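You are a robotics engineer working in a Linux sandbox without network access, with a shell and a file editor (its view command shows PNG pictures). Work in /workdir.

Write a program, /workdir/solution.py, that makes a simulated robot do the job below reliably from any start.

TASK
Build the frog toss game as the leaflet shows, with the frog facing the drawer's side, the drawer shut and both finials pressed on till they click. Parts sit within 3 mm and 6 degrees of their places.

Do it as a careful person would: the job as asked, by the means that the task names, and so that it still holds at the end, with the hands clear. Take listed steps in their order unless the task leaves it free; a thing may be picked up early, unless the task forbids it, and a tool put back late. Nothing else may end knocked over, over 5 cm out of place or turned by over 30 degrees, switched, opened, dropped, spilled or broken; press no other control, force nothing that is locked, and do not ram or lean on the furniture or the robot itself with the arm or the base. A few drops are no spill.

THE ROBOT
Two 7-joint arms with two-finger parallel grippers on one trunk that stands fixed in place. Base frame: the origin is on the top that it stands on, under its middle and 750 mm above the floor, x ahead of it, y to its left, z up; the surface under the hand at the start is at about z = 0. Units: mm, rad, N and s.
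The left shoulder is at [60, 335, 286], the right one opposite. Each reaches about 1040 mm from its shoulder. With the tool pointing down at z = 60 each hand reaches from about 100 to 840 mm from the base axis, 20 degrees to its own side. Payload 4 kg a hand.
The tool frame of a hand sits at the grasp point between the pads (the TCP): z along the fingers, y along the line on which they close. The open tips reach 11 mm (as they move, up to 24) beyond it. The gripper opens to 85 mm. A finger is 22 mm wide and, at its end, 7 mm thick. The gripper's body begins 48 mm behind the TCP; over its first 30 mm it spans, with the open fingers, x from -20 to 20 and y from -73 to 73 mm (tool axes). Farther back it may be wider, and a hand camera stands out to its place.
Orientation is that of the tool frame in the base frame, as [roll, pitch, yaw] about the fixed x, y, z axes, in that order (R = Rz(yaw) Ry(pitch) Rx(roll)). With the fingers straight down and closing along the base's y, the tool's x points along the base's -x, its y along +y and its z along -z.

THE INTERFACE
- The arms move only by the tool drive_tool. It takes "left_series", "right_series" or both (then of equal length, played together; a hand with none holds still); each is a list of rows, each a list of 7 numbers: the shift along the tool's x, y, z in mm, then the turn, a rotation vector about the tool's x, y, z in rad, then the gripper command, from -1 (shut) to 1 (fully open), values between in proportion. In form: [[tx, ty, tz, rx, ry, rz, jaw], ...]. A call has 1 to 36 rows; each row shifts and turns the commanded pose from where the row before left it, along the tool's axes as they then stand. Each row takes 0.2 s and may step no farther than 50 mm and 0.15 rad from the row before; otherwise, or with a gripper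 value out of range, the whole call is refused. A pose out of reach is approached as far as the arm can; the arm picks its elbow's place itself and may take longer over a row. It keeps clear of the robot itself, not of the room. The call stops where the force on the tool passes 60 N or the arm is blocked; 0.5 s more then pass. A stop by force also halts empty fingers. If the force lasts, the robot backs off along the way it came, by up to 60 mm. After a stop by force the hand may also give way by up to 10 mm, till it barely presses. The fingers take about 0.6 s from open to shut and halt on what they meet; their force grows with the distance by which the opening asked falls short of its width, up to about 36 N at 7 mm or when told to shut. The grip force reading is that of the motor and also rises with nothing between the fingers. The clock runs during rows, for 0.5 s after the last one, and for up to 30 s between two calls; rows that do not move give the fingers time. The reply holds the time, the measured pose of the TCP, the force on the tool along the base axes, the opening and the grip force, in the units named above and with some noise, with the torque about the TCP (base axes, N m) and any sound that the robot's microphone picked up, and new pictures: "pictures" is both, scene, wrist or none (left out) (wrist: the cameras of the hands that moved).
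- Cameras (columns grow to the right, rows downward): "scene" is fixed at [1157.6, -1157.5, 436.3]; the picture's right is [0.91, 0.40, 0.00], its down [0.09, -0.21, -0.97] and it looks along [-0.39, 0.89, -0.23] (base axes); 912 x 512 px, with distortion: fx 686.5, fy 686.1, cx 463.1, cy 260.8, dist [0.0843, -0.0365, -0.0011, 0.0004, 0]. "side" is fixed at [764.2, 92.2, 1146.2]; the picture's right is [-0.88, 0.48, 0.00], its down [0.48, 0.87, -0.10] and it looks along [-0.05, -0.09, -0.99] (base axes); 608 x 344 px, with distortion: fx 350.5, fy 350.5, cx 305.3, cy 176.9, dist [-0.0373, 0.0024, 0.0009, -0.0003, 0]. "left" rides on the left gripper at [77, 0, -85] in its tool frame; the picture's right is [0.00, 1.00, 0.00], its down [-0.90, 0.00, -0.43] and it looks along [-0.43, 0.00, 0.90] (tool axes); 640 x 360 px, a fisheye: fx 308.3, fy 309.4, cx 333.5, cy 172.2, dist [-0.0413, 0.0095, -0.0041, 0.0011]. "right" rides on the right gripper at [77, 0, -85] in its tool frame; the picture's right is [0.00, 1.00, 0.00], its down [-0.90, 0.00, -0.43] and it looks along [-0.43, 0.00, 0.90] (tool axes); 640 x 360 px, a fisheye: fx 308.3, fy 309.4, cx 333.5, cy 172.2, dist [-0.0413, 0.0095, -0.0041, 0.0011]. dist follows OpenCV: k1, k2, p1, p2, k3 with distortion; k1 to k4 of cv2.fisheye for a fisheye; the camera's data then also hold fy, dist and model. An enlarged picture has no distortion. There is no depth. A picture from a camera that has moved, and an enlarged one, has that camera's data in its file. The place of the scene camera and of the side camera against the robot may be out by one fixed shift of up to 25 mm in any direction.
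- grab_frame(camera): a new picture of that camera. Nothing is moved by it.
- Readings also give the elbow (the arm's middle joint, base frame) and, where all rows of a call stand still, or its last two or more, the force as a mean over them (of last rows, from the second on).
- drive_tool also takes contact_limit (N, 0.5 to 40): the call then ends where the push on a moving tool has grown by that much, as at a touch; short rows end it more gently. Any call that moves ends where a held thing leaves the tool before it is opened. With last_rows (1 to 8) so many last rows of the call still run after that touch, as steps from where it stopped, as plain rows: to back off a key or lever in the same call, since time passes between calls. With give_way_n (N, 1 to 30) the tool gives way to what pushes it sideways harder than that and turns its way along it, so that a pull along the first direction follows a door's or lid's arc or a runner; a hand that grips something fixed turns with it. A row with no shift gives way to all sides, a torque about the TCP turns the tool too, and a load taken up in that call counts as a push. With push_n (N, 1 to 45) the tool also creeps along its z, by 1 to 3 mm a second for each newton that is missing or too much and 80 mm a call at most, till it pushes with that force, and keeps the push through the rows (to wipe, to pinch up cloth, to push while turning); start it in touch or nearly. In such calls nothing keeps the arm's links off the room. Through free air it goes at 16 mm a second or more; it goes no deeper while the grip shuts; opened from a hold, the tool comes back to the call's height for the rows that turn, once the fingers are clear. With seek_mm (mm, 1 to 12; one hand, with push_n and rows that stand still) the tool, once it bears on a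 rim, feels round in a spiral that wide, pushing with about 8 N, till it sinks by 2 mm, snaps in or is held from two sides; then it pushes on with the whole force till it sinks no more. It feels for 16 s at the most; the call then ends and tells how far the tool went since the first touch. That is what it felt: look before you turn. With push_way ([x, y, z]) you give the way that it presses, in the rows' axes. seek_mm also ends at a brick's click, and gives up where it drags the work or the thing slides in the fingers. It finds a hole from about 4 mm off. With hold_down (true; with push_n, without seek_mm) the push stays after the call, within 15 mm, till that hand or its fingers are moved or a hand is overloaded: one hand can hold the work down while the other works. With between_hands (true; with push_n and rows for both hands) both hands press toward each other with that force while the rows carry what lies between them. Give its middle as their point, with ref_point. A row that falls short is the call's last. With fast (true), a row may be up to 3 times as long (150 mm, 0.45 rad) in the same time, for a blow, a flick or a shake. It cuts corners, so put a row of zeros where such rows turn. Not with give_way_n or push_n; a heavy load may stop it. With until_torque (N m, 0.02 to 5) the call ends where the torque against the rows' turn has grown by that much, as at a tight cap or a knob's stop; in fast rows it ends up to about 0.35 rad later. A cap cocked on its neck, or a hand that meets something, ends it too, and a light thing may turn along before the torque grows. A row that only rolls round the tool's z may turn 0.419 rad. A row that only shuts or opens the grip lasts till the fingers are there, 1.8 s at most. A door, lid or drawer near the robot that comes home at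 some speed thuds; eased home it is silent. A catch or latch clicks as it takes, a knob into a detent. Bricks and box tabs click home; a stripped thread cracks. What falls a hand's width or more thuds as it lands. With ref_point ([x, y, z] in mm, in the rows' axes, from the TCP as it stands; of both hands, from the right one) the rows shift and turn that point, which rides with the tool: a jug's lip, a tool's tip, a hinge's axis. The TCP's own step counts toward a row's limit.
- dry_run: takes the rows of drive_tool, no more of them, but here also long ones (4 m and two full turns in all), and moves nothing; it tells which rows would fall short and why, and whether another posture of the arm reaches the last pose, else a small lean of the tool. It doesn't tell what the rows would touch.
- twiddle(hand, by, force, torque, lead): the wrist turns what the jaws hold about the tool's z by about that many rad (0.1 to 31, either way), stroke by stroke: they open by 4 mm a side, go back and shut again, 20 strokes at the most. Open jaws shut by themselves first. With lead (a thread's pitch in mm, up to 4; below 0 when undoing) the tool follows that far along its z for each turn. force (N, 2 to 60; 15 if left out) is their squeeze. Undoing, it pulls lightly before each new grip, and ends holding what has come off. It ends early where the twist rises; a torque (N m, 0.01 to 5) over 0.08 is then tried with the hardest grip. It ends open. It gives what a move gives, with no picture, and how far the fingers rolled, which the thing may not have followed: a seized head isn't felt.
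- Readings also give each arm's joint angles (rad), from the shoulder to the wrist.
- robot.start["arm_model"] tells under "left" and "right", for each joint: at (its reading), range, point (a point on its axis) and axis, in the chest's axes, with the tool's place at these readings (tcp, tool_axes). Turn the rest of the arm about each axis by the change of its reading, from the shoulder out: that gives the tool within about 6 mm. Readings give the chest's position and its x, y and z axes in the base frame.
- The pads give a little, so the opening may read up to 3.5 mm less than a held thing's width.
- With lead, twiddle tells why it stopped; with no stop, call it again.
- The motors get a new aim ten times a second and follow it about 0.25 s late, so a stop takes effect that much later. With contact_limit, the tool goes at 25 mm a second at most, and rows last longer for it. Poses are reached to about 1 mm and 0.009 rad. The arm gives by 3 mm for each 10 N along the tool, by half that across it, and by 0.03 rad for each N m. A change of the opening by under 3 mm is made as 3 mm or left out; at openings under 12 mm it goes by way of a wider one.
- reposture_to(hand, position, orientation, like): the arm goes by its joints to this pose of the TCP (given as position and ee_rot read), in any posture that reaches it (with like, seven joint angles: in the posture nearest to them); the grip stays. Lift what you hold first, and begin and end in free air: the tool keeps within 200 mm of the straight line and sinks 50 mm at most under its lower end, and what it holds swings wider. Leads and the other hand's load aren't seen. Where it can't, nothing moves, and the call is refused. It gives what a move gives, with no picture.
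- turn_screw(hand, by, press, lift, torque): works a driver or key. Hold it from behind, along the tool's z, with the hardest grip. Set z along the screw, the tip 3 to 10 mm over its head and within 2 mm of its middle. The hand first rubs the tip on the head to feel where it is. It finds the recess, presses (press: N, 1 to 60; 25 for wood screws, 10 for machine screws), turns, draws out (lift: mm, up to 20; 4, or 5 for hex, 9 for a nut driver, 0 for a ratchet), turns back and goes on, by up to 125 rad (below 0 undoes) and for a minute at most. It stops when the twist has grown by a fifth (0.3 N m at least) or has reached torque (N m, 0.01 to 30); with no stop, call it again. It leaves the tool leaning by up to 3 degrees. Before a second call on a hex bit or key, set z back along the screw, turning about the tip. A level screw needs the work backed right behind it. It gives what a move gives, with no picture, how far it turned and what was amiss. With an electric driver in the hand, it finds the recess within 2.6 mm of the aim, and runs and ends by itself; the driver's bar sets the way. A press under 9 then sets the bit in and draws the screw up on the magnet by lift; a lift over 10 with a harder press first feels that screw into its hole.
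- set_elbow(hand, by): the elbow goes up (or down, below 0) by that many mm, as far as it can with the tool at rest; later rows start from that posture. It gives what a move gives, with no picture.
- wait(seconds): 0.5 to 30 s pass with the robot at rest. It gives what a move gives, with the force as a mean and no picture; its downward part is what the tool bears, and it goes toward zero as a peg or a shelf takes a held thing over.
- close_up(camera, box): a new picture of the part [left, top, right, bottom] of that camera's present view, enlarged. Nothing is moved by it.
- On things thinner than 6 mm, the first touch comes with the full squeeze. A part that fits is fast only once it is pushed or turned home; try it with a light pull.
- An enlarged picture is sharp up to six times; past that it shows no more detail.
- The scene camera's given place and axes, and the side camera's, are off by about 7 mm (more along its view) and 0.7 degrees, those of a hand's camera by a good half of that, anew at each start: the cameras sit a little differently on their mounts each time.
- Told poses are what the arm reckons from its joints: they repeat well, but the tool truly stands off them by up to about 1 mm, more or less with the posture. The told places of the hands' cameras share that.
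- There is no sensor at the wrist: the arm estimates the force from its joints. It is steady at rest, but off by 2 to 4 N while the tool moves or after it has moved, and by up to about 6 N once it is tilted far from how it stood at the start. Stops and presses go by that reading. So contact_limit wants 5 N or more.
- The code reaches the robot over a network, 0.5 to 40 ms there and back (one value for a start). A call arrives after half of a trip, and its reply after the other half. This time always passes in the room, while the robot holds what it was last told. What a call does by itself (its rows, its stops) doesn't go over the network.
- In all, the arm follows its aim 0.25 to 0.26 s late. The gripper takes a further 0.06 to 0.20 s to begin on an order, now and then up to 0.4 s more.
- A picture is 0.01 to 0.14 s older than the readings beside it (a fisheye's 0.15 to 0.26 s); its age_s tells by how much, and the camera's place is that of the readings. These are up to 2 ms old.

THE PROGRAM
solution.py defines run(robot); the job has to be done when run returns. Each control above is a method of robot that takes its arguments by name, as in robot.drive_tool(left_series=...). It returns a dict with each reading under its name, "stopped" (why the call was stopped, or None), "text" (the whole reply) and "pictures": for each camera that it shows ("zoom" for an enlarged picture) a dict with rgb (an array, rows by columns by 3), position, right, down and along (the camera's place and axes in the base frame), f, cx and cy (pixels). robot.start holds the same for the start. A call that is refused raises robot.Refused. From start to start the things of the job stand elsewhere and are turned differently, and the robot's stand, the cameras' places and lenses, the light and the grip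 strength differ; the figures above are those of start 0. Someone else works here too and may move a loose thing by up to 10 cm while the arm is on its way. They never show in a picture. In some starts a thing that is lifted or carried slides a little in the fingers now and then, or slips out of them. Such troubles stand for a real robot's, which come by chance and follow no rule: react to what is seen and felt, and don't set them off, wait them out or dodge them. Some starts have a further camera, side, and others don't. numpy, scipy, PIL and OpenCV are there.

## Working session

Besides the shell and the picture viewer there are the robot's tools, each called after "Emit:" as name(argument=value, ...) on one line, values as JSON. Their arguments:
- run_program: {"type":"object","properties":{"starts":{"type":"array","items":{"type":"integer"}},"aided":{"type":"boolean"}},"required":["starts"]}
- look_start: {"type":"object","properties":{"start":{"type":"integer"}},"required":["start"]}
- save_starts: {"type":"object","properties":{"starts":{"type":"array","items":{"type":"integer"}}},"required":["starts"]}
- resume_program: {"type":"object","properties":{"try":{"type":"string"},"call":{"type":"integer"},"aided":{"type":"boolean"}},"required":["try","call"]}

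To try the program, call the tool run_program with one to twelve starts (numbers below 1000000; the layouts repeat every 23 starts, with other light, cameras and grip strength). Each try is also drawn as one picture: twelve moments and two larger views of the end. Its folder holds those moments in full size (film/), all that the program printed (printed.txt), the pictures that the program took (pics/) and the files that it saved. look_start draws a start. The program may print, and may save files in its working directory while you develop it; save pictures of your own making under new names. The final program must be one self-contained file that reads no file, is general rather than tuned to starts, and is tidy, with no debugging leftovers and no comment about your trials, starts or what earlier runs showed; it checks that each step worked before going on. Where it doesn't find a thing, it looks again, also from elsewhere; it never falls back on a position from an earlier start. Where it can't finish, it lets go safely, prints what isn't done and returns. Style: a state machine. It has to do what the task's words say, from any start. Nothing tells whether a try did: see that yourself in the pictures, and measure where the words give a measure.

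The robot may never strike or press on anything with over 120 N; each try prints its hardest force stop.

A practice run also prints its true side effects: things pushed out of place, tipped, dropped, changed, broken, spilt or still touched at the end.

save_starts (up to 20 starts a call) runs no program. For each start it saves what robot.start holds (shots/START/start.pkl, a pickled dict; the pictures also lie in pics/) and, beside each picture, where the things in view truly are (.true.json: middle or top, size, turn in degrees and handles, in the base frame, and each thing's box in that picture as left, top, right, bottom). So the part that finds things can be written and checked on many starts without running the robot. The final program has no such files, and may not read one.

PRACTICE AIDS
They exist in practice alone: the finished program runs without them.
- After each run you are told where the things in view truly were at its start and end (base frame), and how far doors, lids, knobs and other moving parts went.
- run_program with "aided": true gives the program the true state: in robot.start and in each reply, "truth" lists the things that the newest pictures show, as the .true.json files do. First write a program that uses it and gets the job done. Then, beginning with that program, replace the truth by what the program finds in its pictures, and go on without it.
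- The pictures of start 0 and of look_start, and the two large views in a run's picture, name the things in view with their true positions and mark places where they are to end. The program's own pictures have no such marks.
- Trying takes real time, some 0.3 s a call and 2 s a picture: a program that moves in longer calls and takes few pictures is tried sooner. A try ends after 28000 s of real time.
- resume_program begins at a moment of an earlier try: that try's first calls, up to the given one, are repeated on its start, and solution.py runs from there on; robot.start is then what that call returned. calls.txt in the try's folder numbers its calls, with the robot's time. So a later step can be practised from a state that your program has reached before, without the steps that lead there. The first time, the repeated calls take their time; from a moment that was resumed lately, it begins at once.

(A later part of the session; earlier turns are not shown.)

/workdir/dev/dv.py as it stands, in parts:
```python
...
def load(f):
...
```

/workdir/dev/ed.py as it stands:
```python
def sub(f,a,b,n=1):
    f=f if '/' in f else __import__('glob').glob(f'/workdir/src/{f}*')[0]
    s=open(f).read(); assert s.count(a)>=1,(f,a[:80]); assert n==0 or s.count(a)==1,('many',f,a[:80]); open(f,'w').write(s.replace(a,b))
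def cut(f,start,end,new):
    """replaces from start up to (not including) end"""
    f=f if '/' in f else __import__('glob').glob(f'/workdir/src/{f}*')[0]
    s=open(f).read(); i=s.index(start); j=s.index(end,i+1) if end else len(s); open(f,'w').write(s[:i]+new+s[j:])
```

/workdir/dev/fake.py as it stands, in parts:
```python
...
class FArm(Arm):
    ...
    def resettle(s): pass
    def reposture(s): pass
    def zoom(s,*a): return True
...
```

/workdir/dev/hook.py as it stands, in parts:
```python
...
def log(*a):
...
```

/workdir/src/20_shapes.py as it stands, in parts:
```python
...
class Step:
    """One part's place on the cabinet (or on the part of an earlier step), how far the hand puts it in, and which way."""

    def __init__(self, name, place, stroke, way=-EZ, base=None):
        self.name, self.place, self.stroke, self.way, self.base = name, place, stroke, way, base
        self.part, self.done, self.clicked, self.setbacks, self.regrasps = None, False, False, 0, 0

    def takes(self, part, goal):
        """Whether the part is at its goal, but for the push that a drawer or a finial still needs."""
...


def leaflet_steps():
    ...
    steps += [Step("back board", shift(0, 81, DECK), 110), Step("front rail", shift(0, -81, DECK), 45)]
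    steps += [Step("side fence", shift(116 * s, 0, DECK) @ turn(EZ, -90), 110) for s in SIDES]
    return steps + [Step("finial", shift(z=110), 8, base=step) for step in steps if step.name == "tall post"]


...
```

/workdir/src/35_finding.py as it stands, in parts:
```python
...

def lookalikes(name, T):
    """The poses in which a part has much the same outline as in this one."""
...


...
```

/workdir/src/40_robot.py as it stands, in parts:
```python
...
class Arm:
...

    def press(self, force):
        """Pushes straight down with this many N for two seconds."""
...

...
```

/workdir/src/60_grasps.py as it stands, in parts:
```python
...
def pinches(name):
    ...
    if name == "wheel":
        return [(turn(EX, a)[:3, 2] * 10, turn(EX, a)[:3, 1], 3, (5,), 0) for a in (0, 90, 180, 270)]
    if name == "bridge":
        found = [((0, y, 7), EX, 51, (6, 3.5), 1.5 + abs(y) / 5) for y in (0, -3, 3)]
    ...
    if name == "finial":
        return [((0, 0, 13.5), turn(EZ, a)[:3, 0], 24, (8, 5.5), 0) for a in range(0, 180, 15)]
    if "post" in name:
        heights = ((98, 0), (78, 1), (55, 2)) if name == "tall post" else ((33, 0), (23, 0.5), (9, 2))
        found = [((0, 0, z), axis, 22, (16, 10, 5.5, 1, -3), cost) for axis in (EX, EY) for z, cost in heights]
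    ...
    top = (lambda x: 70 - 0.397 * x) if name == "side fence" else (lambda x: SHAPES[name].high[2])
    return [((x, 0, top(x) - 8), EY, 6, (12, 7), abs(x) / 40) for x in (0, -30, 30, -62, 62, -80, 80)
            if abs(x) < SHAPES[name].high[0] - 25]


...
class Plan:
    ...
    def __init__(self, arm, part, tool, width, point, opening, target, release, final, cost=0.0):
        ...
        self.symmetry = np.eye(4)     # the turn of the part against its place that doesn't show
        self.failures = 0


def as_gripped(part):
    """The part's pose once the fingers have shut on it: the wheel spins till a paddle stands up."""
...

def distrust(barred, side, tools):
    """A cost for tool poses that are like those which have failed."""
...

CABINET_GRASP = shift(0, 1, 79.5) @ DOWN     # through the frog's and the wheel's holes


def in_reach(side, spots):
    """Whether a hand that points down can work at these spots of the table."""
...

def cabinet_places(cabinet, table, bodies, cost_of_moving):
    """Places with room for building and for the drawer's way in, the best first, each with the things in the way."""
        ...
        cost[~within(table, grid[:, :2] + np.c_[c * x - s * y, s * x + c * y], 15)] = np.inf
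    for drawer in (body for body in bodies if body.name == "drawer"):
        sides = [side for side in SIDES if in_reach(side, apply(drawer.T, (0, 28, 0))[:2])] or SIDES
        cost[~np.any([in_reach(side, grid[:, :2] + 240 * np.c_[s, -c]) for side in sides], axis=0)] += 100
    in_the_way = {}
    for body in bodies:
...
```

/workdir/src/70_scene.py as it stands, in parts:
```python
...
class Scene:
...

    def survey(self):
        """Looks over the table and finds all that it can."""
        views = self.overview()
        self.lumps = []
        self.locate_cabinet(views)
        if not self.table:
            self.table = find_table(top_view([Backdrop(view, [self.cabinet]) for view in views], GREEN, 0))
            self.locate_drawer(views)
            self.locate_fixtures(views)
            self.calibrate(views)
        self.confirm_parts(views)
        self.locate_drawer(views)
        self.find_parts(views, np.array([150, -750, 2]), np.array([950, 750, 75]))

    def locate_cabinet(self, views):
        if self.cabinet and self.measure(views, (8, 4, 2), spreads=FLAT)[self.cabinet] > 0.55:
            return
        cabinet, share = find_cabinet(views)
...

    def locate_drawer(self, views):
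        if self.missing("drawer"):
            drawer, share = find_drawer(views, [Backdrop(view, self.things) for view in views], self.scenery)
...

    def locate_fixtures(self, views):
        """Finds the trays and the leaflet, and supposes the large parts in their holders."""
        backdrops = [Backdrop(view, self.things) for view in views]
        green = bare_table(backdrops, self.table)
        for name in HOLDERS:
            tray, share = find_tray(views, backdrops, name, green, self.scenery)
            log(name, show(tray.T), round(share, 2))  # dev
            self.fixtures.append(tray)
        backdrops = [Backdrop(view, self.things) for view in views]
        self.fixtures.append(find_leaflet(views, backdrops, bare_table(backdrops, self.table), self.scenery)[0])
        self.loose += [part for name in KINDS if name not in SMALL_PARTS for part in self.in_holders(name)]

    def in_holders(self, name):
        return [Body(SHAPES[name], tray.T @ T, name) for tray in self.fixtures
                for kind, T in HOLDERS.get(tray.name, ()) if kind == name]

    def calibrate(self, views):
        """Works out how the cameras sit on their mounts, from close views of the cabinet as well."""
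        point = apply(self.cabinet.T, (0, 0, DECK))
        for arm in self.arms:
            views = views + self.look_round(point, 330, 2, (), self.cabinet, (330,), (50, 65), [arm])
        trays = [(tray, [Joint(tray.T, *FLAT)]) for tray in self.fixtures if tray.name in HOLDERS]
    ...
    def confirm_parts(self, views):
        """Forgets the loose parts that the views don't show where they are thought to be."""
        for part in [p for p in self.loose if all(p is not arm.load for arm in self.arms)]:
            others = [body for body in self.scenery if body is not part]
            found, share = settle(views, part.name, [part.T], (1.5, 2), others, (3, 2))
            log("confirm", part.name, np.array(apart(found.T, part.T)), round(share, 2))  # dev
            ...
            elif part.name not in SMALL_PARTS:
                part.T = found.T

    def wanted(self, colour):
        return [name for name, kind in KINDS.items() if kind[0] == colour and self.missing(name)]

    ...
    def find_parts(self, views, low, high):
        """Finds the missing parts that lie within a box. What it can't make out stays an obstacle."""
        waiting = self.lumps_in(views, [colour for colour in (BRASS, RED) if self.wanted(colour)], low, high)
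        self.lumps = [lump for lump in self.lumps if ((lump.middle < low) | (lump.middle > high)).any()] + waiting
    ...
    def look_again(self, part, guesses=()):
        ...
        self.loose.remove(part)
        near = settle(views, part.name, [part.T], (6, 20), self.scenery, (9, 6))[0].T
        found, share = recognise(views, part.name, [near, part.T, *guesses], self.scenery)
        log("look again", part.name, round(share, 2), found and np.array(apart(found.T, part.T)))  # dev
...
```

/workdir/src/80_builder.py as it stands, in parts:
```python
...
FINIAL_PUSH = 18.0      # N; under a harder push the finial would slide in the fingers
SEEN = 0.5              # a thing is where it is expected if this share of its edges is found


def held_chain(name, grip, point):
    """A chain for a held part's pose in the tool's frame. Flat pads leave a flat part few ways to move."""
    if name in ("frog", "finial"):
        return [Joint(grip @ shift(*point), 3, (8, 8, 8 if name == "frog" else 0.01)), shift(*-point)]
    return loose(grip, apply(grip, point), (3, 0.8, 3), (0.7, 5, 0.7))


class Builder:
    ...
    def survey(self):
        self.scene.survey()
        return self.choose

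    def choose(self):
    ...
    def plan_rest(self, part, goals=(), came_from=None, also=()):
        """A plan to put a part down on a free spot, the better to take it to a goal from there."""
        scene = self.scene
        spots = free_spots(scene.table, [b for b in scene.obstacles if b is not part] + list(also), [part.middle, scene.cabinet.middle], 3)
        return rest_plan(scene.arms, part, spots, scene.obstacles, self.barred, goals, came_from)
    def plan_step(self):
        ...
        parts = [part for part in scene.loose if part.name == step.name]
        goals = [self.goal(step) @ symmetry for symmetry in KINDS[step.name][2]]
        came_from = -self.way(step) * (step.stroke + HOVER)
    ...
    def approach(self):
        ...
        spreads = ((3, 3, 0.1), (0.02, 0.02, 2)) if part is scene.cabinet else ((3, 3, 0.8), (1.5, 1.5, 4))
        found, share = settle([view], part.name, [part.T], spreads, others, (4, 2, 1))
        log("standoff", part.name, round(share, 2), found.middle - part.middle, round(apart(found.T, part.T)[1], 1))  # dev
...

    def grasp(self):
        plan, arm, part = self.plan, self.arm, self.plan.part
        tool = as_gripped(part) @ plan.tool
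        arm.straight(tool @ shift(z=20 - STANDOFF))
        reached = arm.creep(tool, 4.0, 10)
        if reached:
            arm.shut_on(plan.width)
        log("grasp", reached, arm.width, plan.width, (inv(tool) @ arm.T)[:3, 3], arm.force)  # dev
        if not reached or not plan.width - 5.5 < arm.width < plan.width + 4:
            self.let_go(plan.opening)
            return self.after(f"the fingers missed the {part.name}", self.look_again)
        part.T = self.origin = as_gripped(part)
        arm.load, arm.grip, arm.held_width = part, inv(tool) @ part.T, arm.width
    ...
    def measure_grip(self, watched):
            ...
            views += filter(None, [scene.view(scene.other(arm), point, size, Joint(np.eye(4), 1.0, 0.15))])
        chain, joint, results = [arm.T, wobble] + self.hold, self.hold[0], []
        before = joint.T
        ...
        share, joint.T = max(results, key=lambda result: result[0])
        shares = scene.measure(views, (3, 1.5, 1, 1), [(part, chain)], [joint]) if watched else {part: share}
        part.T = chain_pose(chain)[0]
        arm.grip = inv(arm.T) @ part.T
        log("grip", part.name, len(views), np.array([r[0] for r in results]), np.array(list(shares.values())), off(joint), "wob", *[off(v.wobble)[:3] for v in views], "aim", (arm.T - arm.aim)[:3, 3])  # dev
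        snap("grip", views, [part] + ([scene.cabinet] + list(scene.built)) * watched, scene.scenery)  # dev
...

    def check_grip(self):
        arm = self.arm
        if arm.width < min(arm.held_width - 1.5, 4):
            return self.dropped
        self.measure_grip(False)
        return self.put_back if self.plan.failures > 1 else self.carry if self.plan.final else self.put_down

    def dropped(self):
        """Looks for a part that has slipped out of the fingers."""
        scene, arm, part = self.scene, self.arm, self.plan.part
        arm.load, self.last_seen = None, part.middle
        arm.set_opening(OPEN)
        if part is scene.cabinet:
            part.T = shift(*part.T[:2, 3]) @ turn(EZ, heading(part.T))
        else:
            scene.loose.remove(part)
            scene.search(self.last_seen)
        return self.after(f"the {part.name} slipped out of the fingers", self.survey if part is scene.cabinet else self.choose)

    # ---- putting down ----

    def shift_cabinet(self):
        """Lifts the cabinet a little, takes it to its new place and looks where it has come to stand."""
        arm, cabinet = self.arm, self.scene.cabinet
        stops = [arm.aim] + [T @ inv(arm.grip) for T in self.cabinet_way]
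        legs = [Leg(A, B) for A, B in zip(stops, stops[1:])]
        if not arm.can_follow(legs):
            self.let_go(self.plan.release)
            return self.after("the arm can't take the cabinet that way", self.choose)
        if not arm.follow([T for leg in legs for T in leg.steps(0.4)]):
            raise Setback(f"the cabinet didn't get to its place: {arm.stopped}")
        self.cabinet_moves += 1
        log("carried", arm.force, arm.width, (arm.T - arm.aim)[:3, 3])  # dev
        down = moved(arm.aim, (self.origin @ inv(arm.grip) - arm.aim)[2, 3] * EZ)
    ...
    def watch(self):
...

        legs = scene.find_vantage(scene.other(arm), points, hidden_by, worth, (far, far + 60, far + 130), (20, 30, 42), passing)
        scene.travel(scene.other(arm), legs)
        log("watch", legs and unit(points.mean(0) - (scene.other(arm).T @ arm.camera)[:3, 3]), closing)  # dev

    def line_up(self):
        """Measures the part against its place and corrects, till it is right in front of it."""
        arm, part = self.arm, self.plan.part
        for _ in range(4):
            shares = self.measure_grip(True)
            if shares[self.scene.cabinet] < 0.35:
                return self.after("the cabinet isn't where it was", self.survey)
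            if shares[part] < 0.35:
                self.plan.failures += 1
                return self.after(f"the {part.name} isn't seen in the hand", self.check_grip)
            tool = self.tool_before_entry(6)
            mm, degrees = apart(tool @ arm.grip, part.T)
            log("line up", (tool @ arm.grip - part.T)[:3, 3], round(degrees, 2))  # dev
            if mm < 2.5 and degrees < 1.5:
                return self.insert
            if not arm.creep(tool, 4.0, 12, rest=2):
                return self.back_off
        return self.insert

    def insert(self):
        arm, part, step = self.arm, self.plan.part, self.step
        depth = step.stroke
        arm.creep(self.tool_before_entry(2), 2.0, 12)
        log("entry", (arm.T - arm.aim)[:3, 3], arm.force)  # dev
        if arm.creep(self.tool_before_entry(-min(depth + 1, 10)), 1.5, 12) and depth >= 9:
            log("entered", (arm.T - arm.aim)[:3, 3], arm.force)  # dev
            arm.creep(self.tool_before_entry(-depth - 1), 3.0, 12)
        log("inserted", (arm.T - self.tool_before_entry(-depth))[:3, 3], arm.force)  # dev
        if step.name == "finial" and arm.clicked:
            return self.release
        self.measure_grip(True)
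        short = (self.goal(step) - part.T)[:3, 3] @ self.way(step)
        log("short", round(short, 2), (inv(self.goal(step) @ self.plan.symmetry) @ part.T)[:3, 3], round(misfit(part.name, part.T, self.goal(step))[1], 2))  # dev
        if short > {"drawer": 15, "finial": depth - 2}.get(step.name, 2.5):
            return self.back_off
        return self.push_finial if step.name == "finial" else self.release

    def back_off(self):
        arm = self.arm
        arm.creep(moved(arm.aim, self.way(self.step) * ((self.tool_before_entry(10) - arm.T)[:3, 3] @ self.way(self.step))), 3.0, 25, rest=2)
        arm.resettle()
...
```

```bash
cd /workdir/dev; python3 - <<'E'
from ed import *
# ---- wheel: pinched across two paddles; no as_gripped any more
sub('60','''        return [(turn(EX, a)[:3, 2] * 10, turn(EX, a)[:3, 1], 3, (5,), 0) for a in (0, 90, 180, 270)]
''','''        across = [turn(EX, a)[:3, 1] for a in range(0, 180, 10)]
        return ([((0, 0, 0), axis, round(np.ptp(SHAPES[name].vertices @ axis)), (14, 10), 0) for axis in across]
                + [(turn(EX, a)[:3, 2] * 10, turn(EX, a)[:3, 1], 3, (5,), 6) for a in (0, 90, 180, 270)])
''')
cut('60','def as_gripped(part):','def distrust(','')
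import re,glob
for f in glob.glob('/workdir/src/[68]0*.py'):
    s=open(f).read(); s=s.replace('part.T = self.origin = as_gripped(part)','self.origin = part.T').replace('as_gripped(part)','part.T'); open(f,'w').write(s)
sub('60','(8, 5.5), 0) for a in range(0, 180, 15)]','(11, 8, 5.5), 0) for a in range(0, 180, 15)]')
sub('60','''    return [((x, 0, top(x) - 8), EY, 6, (12, 7), abs(x) / 40)''','''    bites = (9.5, 6) if name == "front rail" else (24, 12, 7)
    return [((x, 0, top(x) - 8), EY, 6, bites, abs(x) / 40)''')
sub('60','heights = ((98, 0), (78, 1), (55, 2))','heights = ((92, 0), (76, 1), (55, 2))')
# ---- steps
sub('20','''    """One part's place on the cabinet (or on the part of an earlier step), how far the hand puts it in, and which way."""

    def __init__(self, name, place, stroke, way=-EZ, base=None):
        self.name, self.place, self.stroke, self.way, self.base = name, place, stroke, way, base
''','''    """One part's place on the cabinet (or on the part of an earlier step), how far the hand puts it in, and which way.
    The gates are the depths at which an end of the part enters."""

    def __init__(self, name, place, stroke, way=-EZ, base=None, gates=(0,)):
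        self.name, self.place, self.stroke, self.way, self.base, self.gates = name, place, stroke, way, base, gates
        self.turns = [A @ turn(EX, a) for A in HALF_TURN for a in range(0, 360, 10)] if name == "wheel" else KINDS[name][2]
''')
sub('20','@ turn(EZ, -90), 110) for s in SIDES]','@ turn(EZ, -90), 110, gates=(0, 65)) for s in SIDES]')
sub('35','''def lookalikes(name, T):''','''def spins(part):
    """The poses that a part may have without having left its place."""
    return [part.T @ turn(EX, a) for a in range(-40, 50, 10)] if part.name == "wheel" else [part.T]


def lookalikes(name, T):''')
# ---- cabinet places
sub('60','''    for drawer in (body for body in bodies if body.name == "drawer"):
        sides = [side for side in SIDES if in_reach(side, apply(drawer.T, (0, 28, 0))[:2])] or SIDES
        cost[~np.any([in_reach(side, grid[:, :2] + 240 * np.c_[s, -c]) for side in sides], axis=0)] += 100
''','''    for body in bodies:     # a large part has to be put in by a hand that can fetch it
        sides = [side for side in SIDES if beyond_reach(side, apply(body.T, (0, 28, 0))[:2], 675) <= 0] or SIDES
        for x, y, reach in FARTHEST.get(body.name, ()):
            spots = grid[:, :2] + np.c_[c * x - s * y, s * x + c * y]
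            cost += np.clip(2 * np.min([beyond_reach(side, spots, reach) for side in sides], axis=0), 0, 100)
''')
cut('60','def in_reach(side, spots):','def cabinet_places(','''# Where the hand is, in the cabinet's frame, when it brings a large part, and how far it reaches at that height
FARTHEST = {"drawer": [(0, -240, 660)], "back board": [(0, 81, 610)], "side fence": [(-116, 0, 615), (116, 0, 615)]}


def beyond_reach(side, spots, reach):
    """By how much these spots of the table are too far or too near for a hand that points down."""
    distance = np.linalg.norm(spots - shoulder_of(side)[:2], axis=-1)
    return np.maximum(distance - reach, 315 - distance)


''')
sub('60',"CABINET_GRASP = shift(0, 1, 79.5) @ DOWN     # through the frog's and the wheel's holes\n\n\n#","CABINET_GRASP = shift(0, 1, 79.5) @ DOWN     # through the frog's and the wheel's holes\n\n#")
# ---- scene
cut('70','    def survey(self):','    def locate_cabinet(','''    def survey(self):
        """Looks over the table and finds all that it can."""
        views, first = self.overview(), not self.table
        self.lumps = []
        self.locate_cabinet(views)
        if first:
            self.table = find_table(top_view([Backdrop(view, [self.cabinet]) for view in views], GREEN, 0))
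        self.locate_drawer(views)
        self.locate_fixtures(views)
        self.suppose_in_holders()
        if first:
            self.calibrate(views)
        self.confirm_parts(views)
        self.locate_drawer(views)
        self.find_parts(views, np.array([150, -750, 2]), np.array([950, 750, 75]))

''')
sub('70','if self.missing("drawer"):','if self.missing("drawer") > 0:')
cut('70','    def locate_fixtures(self, views):','    def in_holders(','''    def locate_fixtures(self, views):
        """Finds the trays and the leaflet, unless they are where they were."""
        if self.fixtures and all(settle(views, b.name, [b.T], (0.1, 0.02), [other for other in self.scenery if other is not b], (2,))[1] > 0.4
                                 for b in self.fixtures):
            return
        self.fixtures = []
        backdrops = [Backdrop(view, self.things) for view in views]
        green = bare_table(backdrops, self.table)
        for name in HOLDERS:
            tray, share = find_tray(views, backdrops, name, green, self.scenery)
            log(name, show(tray.T), round(share, 2))  # dev
            self.fixtures.append(tray)
        backdrops = [Backdrop(view, self.things) for view in views]
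        self.fixtures.append(find_leaflet(views, backdrops, bare_table(backdrops, self.table), self.scenery)[0])

    def suppose_in_holders(self):
        """Large parts are looked for in their holders first."""
        self.loose += [part for name in KINDS if name not in SMALL_PARTS and self.missing(name) > 0 for part in self.in_holders(name)
                       if all(np.linalg.norm(part.middle - other.middle) > 25 for other in self.loose)]

''')
sub('70','''        for part in [p for p in self.loose if all(p is not arm.load for arm in self.arms)]:''','''        for part in list(self.loose):''')
sub('70','settle(views, part.name, [part.T], (1.5, 2), others, (3, 2))','settle(views, part.name, spins(part), (1.5, 2), others, (3, 2))')
sub('70','kind[0] == colour and self.missing(name)]','kind[0] == colour and self.missing(name) > 0]')
sub('70','for colour in (BRASS, RED) if self.wanted(colour)]','for colour in (BRASS, RED, WHITE) if self.wanted(colour)]')
sub('70','''        near = settle(views, part.name, [part.T], (6, 20), self.scenery, (9, 6))[0].T
        found, share = recognise(views, part.name, [near, part.T, *guesses], self.scenery)''','''        near = settle(views, part.name, [part.T], (6, 20), self.scenery, (9, 6))[0].T
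        found, share = recognise(views, part.name, [near, *spins(part), *guesses], self.scenery)''')
sub('70','''    def locate_drawer(self, views):''','''    def look_for_cabinet(self, arm):
        views = self.look_round(apply(self.cabinet.T, (0, 0, DECK)), None, 3, (), self.cabinet, (300, 360), (50, 65), [arm])
        if not views:
            raise Setback("the cabinet can't be looked at")
        self.locate_cabinet(views)

    def locate_drawer(self, views):''')
E
grep -n "in_reach" ../src/*.py *.py | head
```

```text
(no output)
```

```bash
cd /workdir/dev; python3 - <<'E'
from ed import *
sub('80','''SEEN = 0.5              # a thing is where it is expected if this share of its edges is found
''','''SEEN = 0.5              # a thing is where it is expected if this share of its edges is found
WELL_SEEN = 0.85        # with less, a held part may have slid in the fingers
''')
sub('80','''    if name in ("frog", "finial"):
        return [Joint(grip @ shift(*point), 3, (8, 8, 8 if name == "frog" else 0.01)), shift(*-point)]
    return loose(grip, apply(grip, point), (3, 0.8, 3), (0.7, 5, 0.7))
''','''    degrees = {"frog": 8, "finial": (8, 8, 0.01), "wheel": (15, 4, 3)}.get(name)
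    if degrees:
        return [Joint(grip @ shift(*point), 3, degrees), shift(*-point)]
    return loose(grip, apply(grip, point), (3, 0.8, 3), (0.7, 5, 0.7))


def slips(arm, pinch):
    """The ways in which the held part may have slid and swung about the pinched point, in the tool's frame."""
    down, axis = unit(-arm.T[2, :3] * [1, 0, 1]), arm.grip[:3, 0] if arm.load.name == "wheel" else EY
    return [shift(*(pinch + mm * down)) @ turn(axis, degrees) @ shift(*-pinch)
            for mm in (0, 7, 14, 21, -7) for degrees in (0, -9, 9, -18, 18, -28, 28, -40, 40)]
''')
sub('80','''    def survey(self):
        self.scene.survey()''','''    def survey(self):
        if self.plan and self.arm.load:
            return self.put_back
        self.scene.survey()''')
sub('80','goals = [self.goal(step) @ symmetry for symmetry in KINDS[step.name][2]]','goals = [self.goal(step) @ symmetry for symmetry in step.turns]')
sub('80','settle([view], part.name, [part.T], spreads, others, (4, 2, 1))','settle([view], part.name, spins(part), spreads, others, (4, 2, 1))')
sub('80','''        part.T = found.T
        return self.grasp
''','''        mm, degrees = apart(found.T, part.T)
        part.T = found.T
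        if mm > 8 or degrees > 12:
            self.barred.pop()
            return self.after(f"the {part.name} lies otherwise than expected", self.choose)
        return self.grasp
''')
cut('80','    def grasp(self):','        self.origin = part.T','''    def grasp(self):
        plan, arm, part = self.plan, self.arm, self.plan.part
        tool = part.T @ plan.tool
        arm.straight(tool @ shift(z=20 - STANDOFF))
        reached = arm.creep(tool @ shift(z=-6), 4.0, 10) and arm.creep(arm.corrected(tool), 3.0, 10)
        if reached:
            arm.shut_on(plan.width)
        log("grasp", reached, arm.width, plan.width, (inv(tool) @ arm.T)[:3, 3], arm.force)  # dev
        if not reached or not -(9 if part.name == "wheel" else 5.5) < arm.width - plan.width < 5:
            self.let_go(plan.opening)
            return self.after(f"the fingers missed the {part.name}", self.look_again)
''')
sub('40','''    def press(self, force):''','''    def corrected(self, goal):
        """A goal straight ahead, shifted against the way in which the tool now stands aside from its line."""
        ahead, error = unit(goal[:3, 3] - self.aim[:3, 3]), self.T[:3, 3] - self.aim[:3, 3]
        return moved(goal, -0.7 * np.clip(error - ahead * (error @ ahead), -1.2, 1.2))

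    def press(self, force):''')
cut('80','        chain, joint, results = [arm.T, wobble]','        shares = scene.measure(views, (3, 1.5, 1, 1)','''        chain, joint = [arm.T, wobble] + self.hold, self.hold[0]
        before, rest = joint.T, joint.rest

        def trial(slip, reaches, handicap=0.05, **options):
            joint.T, joint.rest = slip @ before, slip @ rest
            return fit(views, [(part, chain)], [joint], scene.scenery, reaches, **options)[0] - handicap, joint.T, joint.rest

        results = [trial(np.eye(4), (3, 1.5, 1), 0)]
        if results[0][0] < WELL_SEEN:
            likely = sorted(slips(arm, before[:3, 3]), key=lambda slip: -trial(slip, (5, 2.5), most=60)[0])
            results += [trial(slip, (5, 2.5, 1.5, 1)) for slip in likely[:4]]
        share, joint.T, joint.rest = max(results, key=lambda result: result[0])
''')
sub('80','np.array(list(shares.values())), off(joint), "wob", *[off(v.wobble)[:3] for v in views], "aim", (arm.T - arm.aim)[:3, 3])  # dev','np.array(list(shares.values())[:2]), apply(arm.grip, self.plan.point) - apply(inv(self.plan.tool), self.plan.point), np.degrees(rotvec(arm.grip @ self.plan.tool)), "w", arm.width)  # dev')
cut('80','    def check_grip(self):','    # ---- putting down ----','''    def check_grip(self):
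        arm, plan = self.arm, self.plan
        if arm.width < min(arm.held_width - 1.5, 4):
            return self.dropped
        self.measure_grip(False)
        if plan.final:
            plan.symmetry = min(self.step.turns, key=lambda S: apart(self.goal(self.step) @ S @ inv(arm.grip), plan.target @ plan.tool)[1])
        return self.put_back if plan.failures > 1 else self.carry if plan.final else self.put_down

    def dropped(self):
        """Looks for a part that has slipped out of the fingers: it may have fallen back, or into its place."""
        scene, arm, part = self.scene, self.arm, self.plan.part
        arm.load, self.last_seen = None, part.middle
        arm.set_opening(self.plan.opening)
        trouble = f"the {part.name} slipped out of the fingers"
        if part is scene.cabinet:
            part.T = shift(*part.T[:2, 3]) @ turn(EZ, heading(part.T))
            return self.after(trouble, self.find_cabinet)
        for T in (self.origin, self.plan.target):
            if np.linalg.norm((T - part.T)[:2, 3]) < 20:
                part.T = T
                return self.after(trouble, self.look_again)
        scene.loose.remove(part)
        return self.after(trouble, self.search)

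    def find_cabinet(self):
        """A free hand looks where the cabinet stands."""
        scene = self.scene
        scene.look_for_cabinet(scene.other(self.arm) if self.arm.load else self.arm)
        self.plan.cabinet_checked = True
        return self.choose

''')
sub('60','        self.failures = 0\n','        self.failures, self.cabinet_checked = 0, False\n')
sub('80','''        legs = scene.find_vantage(scene.other(arm), points, hidden_by, worth, (far, far + 60, far + 130), (20, 30, 42), passing)
''','''        distances, above = (far, far + 60, far + 130), np.array([part.middle, part.middle + part.shape.radius * self.way(step) + 60 * EZ])
        legs = scene.find_vantage(scene.other(arm), points, hidden_by, worth, distances, (20, 30, 42), passing)
        if legs is None:
            legs = scene.find_vantage(scene.other(arm), above, hidden_by, worth, np.add(distances, 60), (35, 50, 65), passing)
''')
cut('80','    def line_up(self):','    def back_off(self):','''    def line_up(self):
        """Measures the part against its place and corrects, till it is right in front of it."""
        arm, plan, part, step = self.arm, self.plan, self.plan.part, self.step
        for _ in range(4):
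            shares = self.measure_grip(True)
            if shares[step.base.part if step.base else self.scene.cabinet] < 0.35 and not plan.cabinet_checked:
                return self.after("its place isn't seen where it was", self.find_cabinet)
            if shares[part] < 0.35:
                plan.failures += 1
                return self.after(f"the {part.name} isn't seen in the hand", self.check_grip)
            tool = self.tool_before_entry(6)
            mm, degrees = apart(tool @ arm.grip, part.T)
            log("line up", (tool @ arm.grip - part.T)[:3, 3], round(degrees, 2))  # dev
            if mm < 2.5 and degrees < 1.5:
                break
            if not arm.creep(tool if degrees < 4 else self.tool_before_entry(HOVER), 4.0, 12, rest=2):
                return self.back_off
        return self.insert

    def on_course(self, depth):
        """Measures whether the held part has got this deep, unswerved."""
        self.measure_grip(True)
        mm, degrees = apart(self.tool_before_entry(-depth) @ self.arm.grip, self.plan.part.T)
        log("on course", depth, round(mm, 2), round(degrees, 2), self.arm.force)  # dev
        return mm < 3 and degrees < 2.5

    def insert(self):
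        """Leads the part in. A board swings in the fingers rather than push back, so it is watched through its gates."""
        arm, part, step = self.arm, self.plan.part, self.step
        board, going = KINDS[step.name][0] == WHITE, True
        for gate in step.gates:
            if gate and not (arm.creep(self.tool_before_entry(6 - gate), 3.0, 12) and self.on_course(gate - 6)):
                return self.back_off
            arm.creep(self.tool_before_entry(2 - gate), 2.0, 12)
            log("entry", (arm.T - arm.aim)[:3, 3], arm.force)  # dev
            going = arm.creep(arm.corrected(self.tool_before_entry(-gate - min(step.stroke + 1, 10))), 1.5, 9 if board else 16)
            log("entered", (arm.T - arm.aim)[:3, 3], arm.force)  # dev
            if board and not self.on_course(gate + 10):
                return self.back_off
        if board or (going and step.stroke > 9):
            arm.creep(self.tool_before_entry(-step.stroke - 1), 3.0, 12)
        log("inserted", (arm.T - self.tool_before_entry(-step.stroke))[:3, 3], arm.force)  # dev
        if board or (step.name == "finial" and arm.clicked):
            return self.release
        self.measure_grip(True)
        short = (self.goal(step) - part.T)[:3, 3] @ self.way(step)
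        log("short", round(short, 2), (inv(self.goal(step) @ self.plan.symmetry) @ part.T)[:3, 3], round(misfit(part.name, part.T, self.goal(step))[1], 2))  # dev
        if short > {"drawer": 15, "finial": step.stroke - 2}.get(step.name, 2.5):
            return self.back_off
        return self.push_finial if step.name == "finial" else self.release

''')
sub('80','''            self.plan.failures += 1
            return self.check_grip
        return self.survey
''','''            self.plan.failures += 1
            return self.check_grip if self.plan.cabinet_checked or self.arm.width < 1 else self.find_cabinet
        return self.survey
''')
sub('80','''        self.plan.cabinet_checked = True
        return self.choose
''','''        return self.choose
''')
sub('80','''        scene = self.scene
        scene.look_for_cabinet(''','''        scene, self.plan.cabinet_checked = self.scene, True
        scene.look_for_cabinet(''')
E
python3 - <<'E'
import os
for n in (4,12,15):
    f=f'/workdir/view/L{n}.pkl'
    if os.path.exists(f): print(n, len(__import__('pickle').load(open(f,'rb'))))
E
python3 mkL.py; ls ../view/L*.pkl | tr '\n' ' '; cat all.sh
```

```text
4 16
15 18
/workdir/runs/022_start4 16
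/workdir/runs/023_start10 19
/workdir/runs/023_start11 19
/workdir/runs/023_start12 13
/workdir/runs/023_start13 18
/workdir/runs/023_start14 20
/workdir/runs/023_start16 20
/workdir/runs/023_start21 20
/workdir/runs/023_start22 20
/workdir/runs/023_start27 15
/workdir/runs/023_start7 20
../view/L0.pkl ../view/L1.pkl ../view/L10.pkl ../view/L11.pkl ../view/L12.pkl ../view/L13.pkl ../view/L14.pkl ../view/L15.pkl ../view/L16.pkl ../view/L17.pkl ../view/L18.pkl ../view/L19.pkl ../view/L2.pkl ../view/L20.pkl ../view/L21.pkl ../view/L22.pkl ../view/L3.pkl ../view/L4.pkl ../view/L6.pkl ../view/L7.pkl ../view/L8.pkl ../view/L9.pkl #!/bin/bash
cd /workdir/dev; printf '%s\n' "$@" | OMP_NUM_THREADS=1 OPENBLAS_NUM_THREADS=1 xargs -P2 -I{} sh -c 'timeout ${T:-150} python3 why.py {} 2>&1 | tail -4 || true; ' | cut -c1-${W:-420}
```

```bash
cd /workdir/dev; python3 - <<'E'
from dv import *
for n in (4,10,11,13,15):
    L=pickle.load(open(f'/workdir/view/L{n}.pkl','rb')); names=[l[0] for l in L]
    print(n,[k for k in KINDS if names.count(k)<KINDS[k][1]])
E
for s in 10 11 13; do grep -E "identify|lumps" ../runs/023_start$s/log.txt | awk '{match($0,/#[0-9]+/); n=substr($0,RSTART+1,RLENGTH-1)+0; if(n<125) print}' | sed -E 's/ +/ /g; s/array//g; s/head.*//' | awk '{ if ($0 ~ /lumps/ || $0 ~ / (0\.[0-6][0-9]*|0\.7[01]?|0) /) print }' | cut -c1-260 | head -8; echo; done
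```

```text
4 ['wheel', 'bridge', 'finial']
10 ['short post']
11 ['short post']
13 ['short post', 'frog']
15 ['short post']
[ 43.3 #21] lumps [(2, ([ 606., -242., 38.]), 1754), (2, ([ 666., -320., 36.]), 253), (2, ([ 640., -432., 36.]), 222), (2, ([ 592., -450., 28.]), 139), (2, ([ 550., -404., 26.]), 113), (2, ([420., 244., 54.]), 72), (2, ([468., 292., 62.]), 53), (4, ([464., 304

[ 42.0 #21] lumps [(2, ([ 734., -186., 38.]), 1563), (2, ([ 742., -378., 36.]), 249), (2, ([ 744., -282., 32.]), 159), (2, ([ 674., -268., 28.]), 156), (2, ([ 594., -448., 18.]), 143), (2, ([466., 318., 66.]), 50), (2, ([612., 172., 56.]), 40), (2, ([ 504., -1
[ 71.4 #48] identify [602. 408. 68.] 3 short post 0 0 None
[ 79.7 #54] identify [602. 408. 68.] 5 short post 0 0 None

[ 42.0 #21] lumps [(2, ([ 690., -144., 38.]), 1834), (2, ([ 646., -204., 42.]), 300), (2, ([ 632., -364., 32.]), 216), (2, ([ 604., -312., 28.]), 165), (2, ([ 590., -148., 24.]), 133), (2, ([452., 320., 58.]), 51), (2, ([484., 268., 54.]), 18), (4, ([454., 320
[ 72.0 #47] identify [ 690. -144. 38.] 3 bridge 10 0.37 [ 686.79 -150.07 36.15] 
[ 72.0 #47] identify [ 690. -144. 38.] 3 finial 10 0.36 [ 689.1 -143.16 43.65] 
[ 78.8 #53] identify [ 690. -144. 38.] 5 bridge 10 0.38 [ 700.98 -131.27 29.32] 
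[ 78.8 #53] identify [ 690. -144. 38.] 5 finial 10 0.35 [ 697.94 -145.9 29.85] 
[ 88.3 #62] identify [ 646. -204. 42.] 3 frog 0 0 None
[ 96.8 #71] identify [ 632. -364. 32.] 3 frog 0 0 None
[ 104.2 #80] identify [ 604. -312. 28.] 3 frog 0 0 None
```

```bash
cd /workdir/dev; sed -i 's/    def reposture(s): pass/    def reposture(s,T): pass\n    def shut_on(s,w): s.opening=0; s.follow([s.aim])/' fake.py; T=280 W=330 ./all.sh 7 14 16 21 22 2>&1
```

```text
== 7: cab [538.  14.],-22 -> [470.  30.],-10 rows 701 dry 27 cpu 18 rests [] nowatch 0 []
      wheel: the wheel lies otherwise than expected x11 | Not done: wheel, bridge, bridge, tall post, tall post, short post, short post, back board, front rail, side fence, side fence, finial, finial x1
== 14: cab [597.  -8.],79 -> [470.  30.],-10 rows 727 dry 23 cpu 21 rests [] nowatch 1 []
      wheel: the wheel lies otherwise than expected x11 | Not done: wheel, bridge, bridge, tall post, tall post, short post, short post, back board, front rail, side fence, side fence, finial, finial x1
== 16: cab [428. -39.],79 -> [428. -39.],79 rows 566 dry 21 cpu 15 rests [] nowatch 0 []
      wheel: the wheel lies otherwise than expected x11 | Not done: wheel, bridge, bridge, tall post, tall post, short post, short post, back board, front rail, side fence, side fence, finial, finial x1
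== 21: cab [474.   4.],-179 -> [440.  10.],70 rows 701 dry 26 cpu 14 rests [] nowatch 0 []
      wheel: the wheel lies otherwise than expected x11 | Not done: wheel, bridge, bridge, tall post, tall post, short post, short post, back board, front rail, side fence, side fence, finial, finial x1
== 22: cab [597. -45.],83 -> [430. -40.],80 rows 621 dry 25 cpu 13 rests [] nowatch 0 []
      wheel: the wheel lies otherwise than expected x11 | Not done: wheel, bridge, bridge, tall post, tall post, short post, short post, back board, front rail, side fence, side fence, finial, finial x1
```

```bash
cd /workdir && ls && wc -l src/*.py && ls runs | tail -30 && cat dev/fake.py | head -150
```

```text
__pycache__
alltruth.txt
dev
pics
runs
shots
solution.py
src
start0
view
    12 src/00_head.py
   212 src/10_geometry.py
   198 src/20_shapes.py
   261 src/30_vision.py
   284 src/35_finding.py
   258 src/40_robot.py
   134 src/50_space.py
   298 src/60_grasps.py
   323 src/70_scene.py
   539 src/80_builder.py
  2519 total
017_start15
017_start17
017_start18
017_start19
017_start20
017_start3
017_start8
017_start9
018_start1
018_start2
019_start2
020_start2
021_start2
022_start0
022_start1
022_start3
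022_start4
023_start10
023_start11
023_start12
023_start13
023_start14
023_start16
023_start21
023_start22
023_start23
023_start27
023_start28
023_start7
024_start10
"""Runs the state machine with perfect perception and a kinematic arm."""
import sys; sys.path.insert(0,'/workdir/dev')
import dv; from dv import *
import io,collections
G=dv.__dict__
VERB=os.environ.get('V')
LOG=[]
def _log(*a):
    LOG.append(' '.join(map(str,a)))
    if VERB and a[0] not in ('resettle','grasp','grip','line up','entry','entered','inserted','short','check','standoff','lowered'): print('   ',LOG[-1][:200])
G.update(log=_log,snap=lambda *a:None,checkpoint=lambda *a:None)
class FView:
    def __init__(s,T): s.T=T; s.wobble=Joint(np.eye(4),1,1)
CAM=pose(np.c_[[0,1,0],unit([-0.9,0,-0.43]),unit([-0.43,0,0.9])],(77,0,-85))
class W: pass
class FArm(Arm):
    def __init__(s,robot,name,side):
        s.robot,s.name,s.side=robot,name,side; s.T=s.aim=overhead(side,*SURVEY[-1]); s.opening=s.width=OPEN; s.camera=CAM
        s.mount=Joint(np.eye(4),4,.5); s.load=s.grip=s.held_width=s.stopped=None; s.clicked=False; s.force=np.zeros(3); s.upd()
    def upd(s): s.joints,s.elbow,_=posture(s.side,s.T)
    def follow(s,poses,**o):
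        W.rows+=len(poses)+3; b=W.b
        s.width=s.opening if s.opening>0 else (b.plan.width if b.state=='grasp' or s.load else 0)
        P=np.array(poses); sl=posture(s.side,P)[2].min()
        if sl<-0.15: W.notes.append(f'slack {sl:.2f} in {b.state} {b.step and b.step.name}')
        others=[x for x in b.scene.things if x is not s.load and x is not (b.plan and b.plan.part) and x is not (b.step and b.step.part)]
        sp=spread(P,s.gripper.fine); g=min((gaps(sp,[x],2,table=False).min(),x.name) for x in others); g=min(g,(gaps(sp,[],2).min(),'table'))
        if g[0]<0.5: W.notes.append(f'hand gap {g[0]:.1f} {g[1]} in {b.state} {b.step and b.step.name}')
        s.T=s.aim=poses[-1]; s.upd()
        if s.load: s.load.T=s.T@s.grip
        if s.load and s.load.name=='finial' and b.state=='insert': s.clicked=True
        return True
    def can_follow(s,legs): W.dry+=1; return True
    def press(s,f): pass
    def resettle(s): pass
    def reposture(s,T): pass
    def shut_on(s,w): s.opening=0; s.follow([s.aim])
    def zoom(s,*a): return True
    def view(s,p,wobble=None,others=()): W.pics+=1; return FView(s.T@s.camera)
G['Arm']=FArm
G['settle']=lambda views,name,guesses,*a,**k:(Body(SHAPES[name],guesses[0],name),1.0)
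def _fit(views,targets,*a,**k):
    for b,ch in targets: b.T=chain_pose(ch)[0]
    return [1.0]*len(targets)
G['fit']=_fit
Scene.view=lambda s,arm,*a,**k: arm.view(None)
def _survey(s):
    if s.table is None:
        B=W.B; s.table,s.cabinet=B[:2]; s.fixtures=[b for b in B if b.name in('brass tray','wood tray')]+[b for b in B if b.name=='leaflet']; s.loose=[b for b in B if b.name in KINDS]
    else: s.get_ready()
Scene.survey=_survey
Scene.look_again=lambda s,part,g=(): bool(s.look_round(part.middle,100,3,(),part))
Scene.search=lambda s,p:None
class Rob:
    class Refused(Exception): pass
def _log2(*a):
    if a[0]=='STATE':
        W.b.state=a[1]; W.states.append((a[1],a[2],time.time()))
    _log(*a)
G['log']=_log2
def load_world(st):
    L=pickle.load(open(f'/workdir/view/L{st}.pkl','rb'))
    return [Body(SHAPES[n] if n!='table' else Shape([box(h[0],h[1],(-20,0),GREEN)],1e3),T,n) for n,T,h in L]
def simulate(B,tag):
    W.B=B; W.rows=W.dry=W.pics=0; W.notes=[]; W.states=[]; LOG.clear(); t0=time.time()
    b=W.b=Builder(Rob()); c0=B[1].T.copy()
    import contextlib; buf=io.StringIO()
    with contextlib.redirect_stdout(sys.stdout if VERB else buf): b.run()
    slow=[f'{s[0]}/{s[1]} {n[2]-s[2]:.0f}s' for s,n in zip(W.states,W.states[1:]) if n[2]-s[2]>12]
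    rest=[s[1] for s in W.states if s[0]=='put_down']; nowatch=sum(l.startswith('watch None') for l in LOG)
    print(f'== {tag}: cab {c0[:2,3].round()},{heading(c0):.0f} -> {B[1].T[:2,3].round()},{heading(B[1].T):.0f} rows {W.rows} dry {W.dry} cpu {time.time()-t0:.0f} rests {rest} nowatch {nowatch}',slow)
    print('     ',' | '.join(f'{k} x{v}' for k,v in collections.Counter(buf.getvalue().strip().split('\n')+W.notes).items())[:600],flush=True)
if __name__=='__main__':
    for st in sys.argv[1:]: simulate(load_world(st),st)
```

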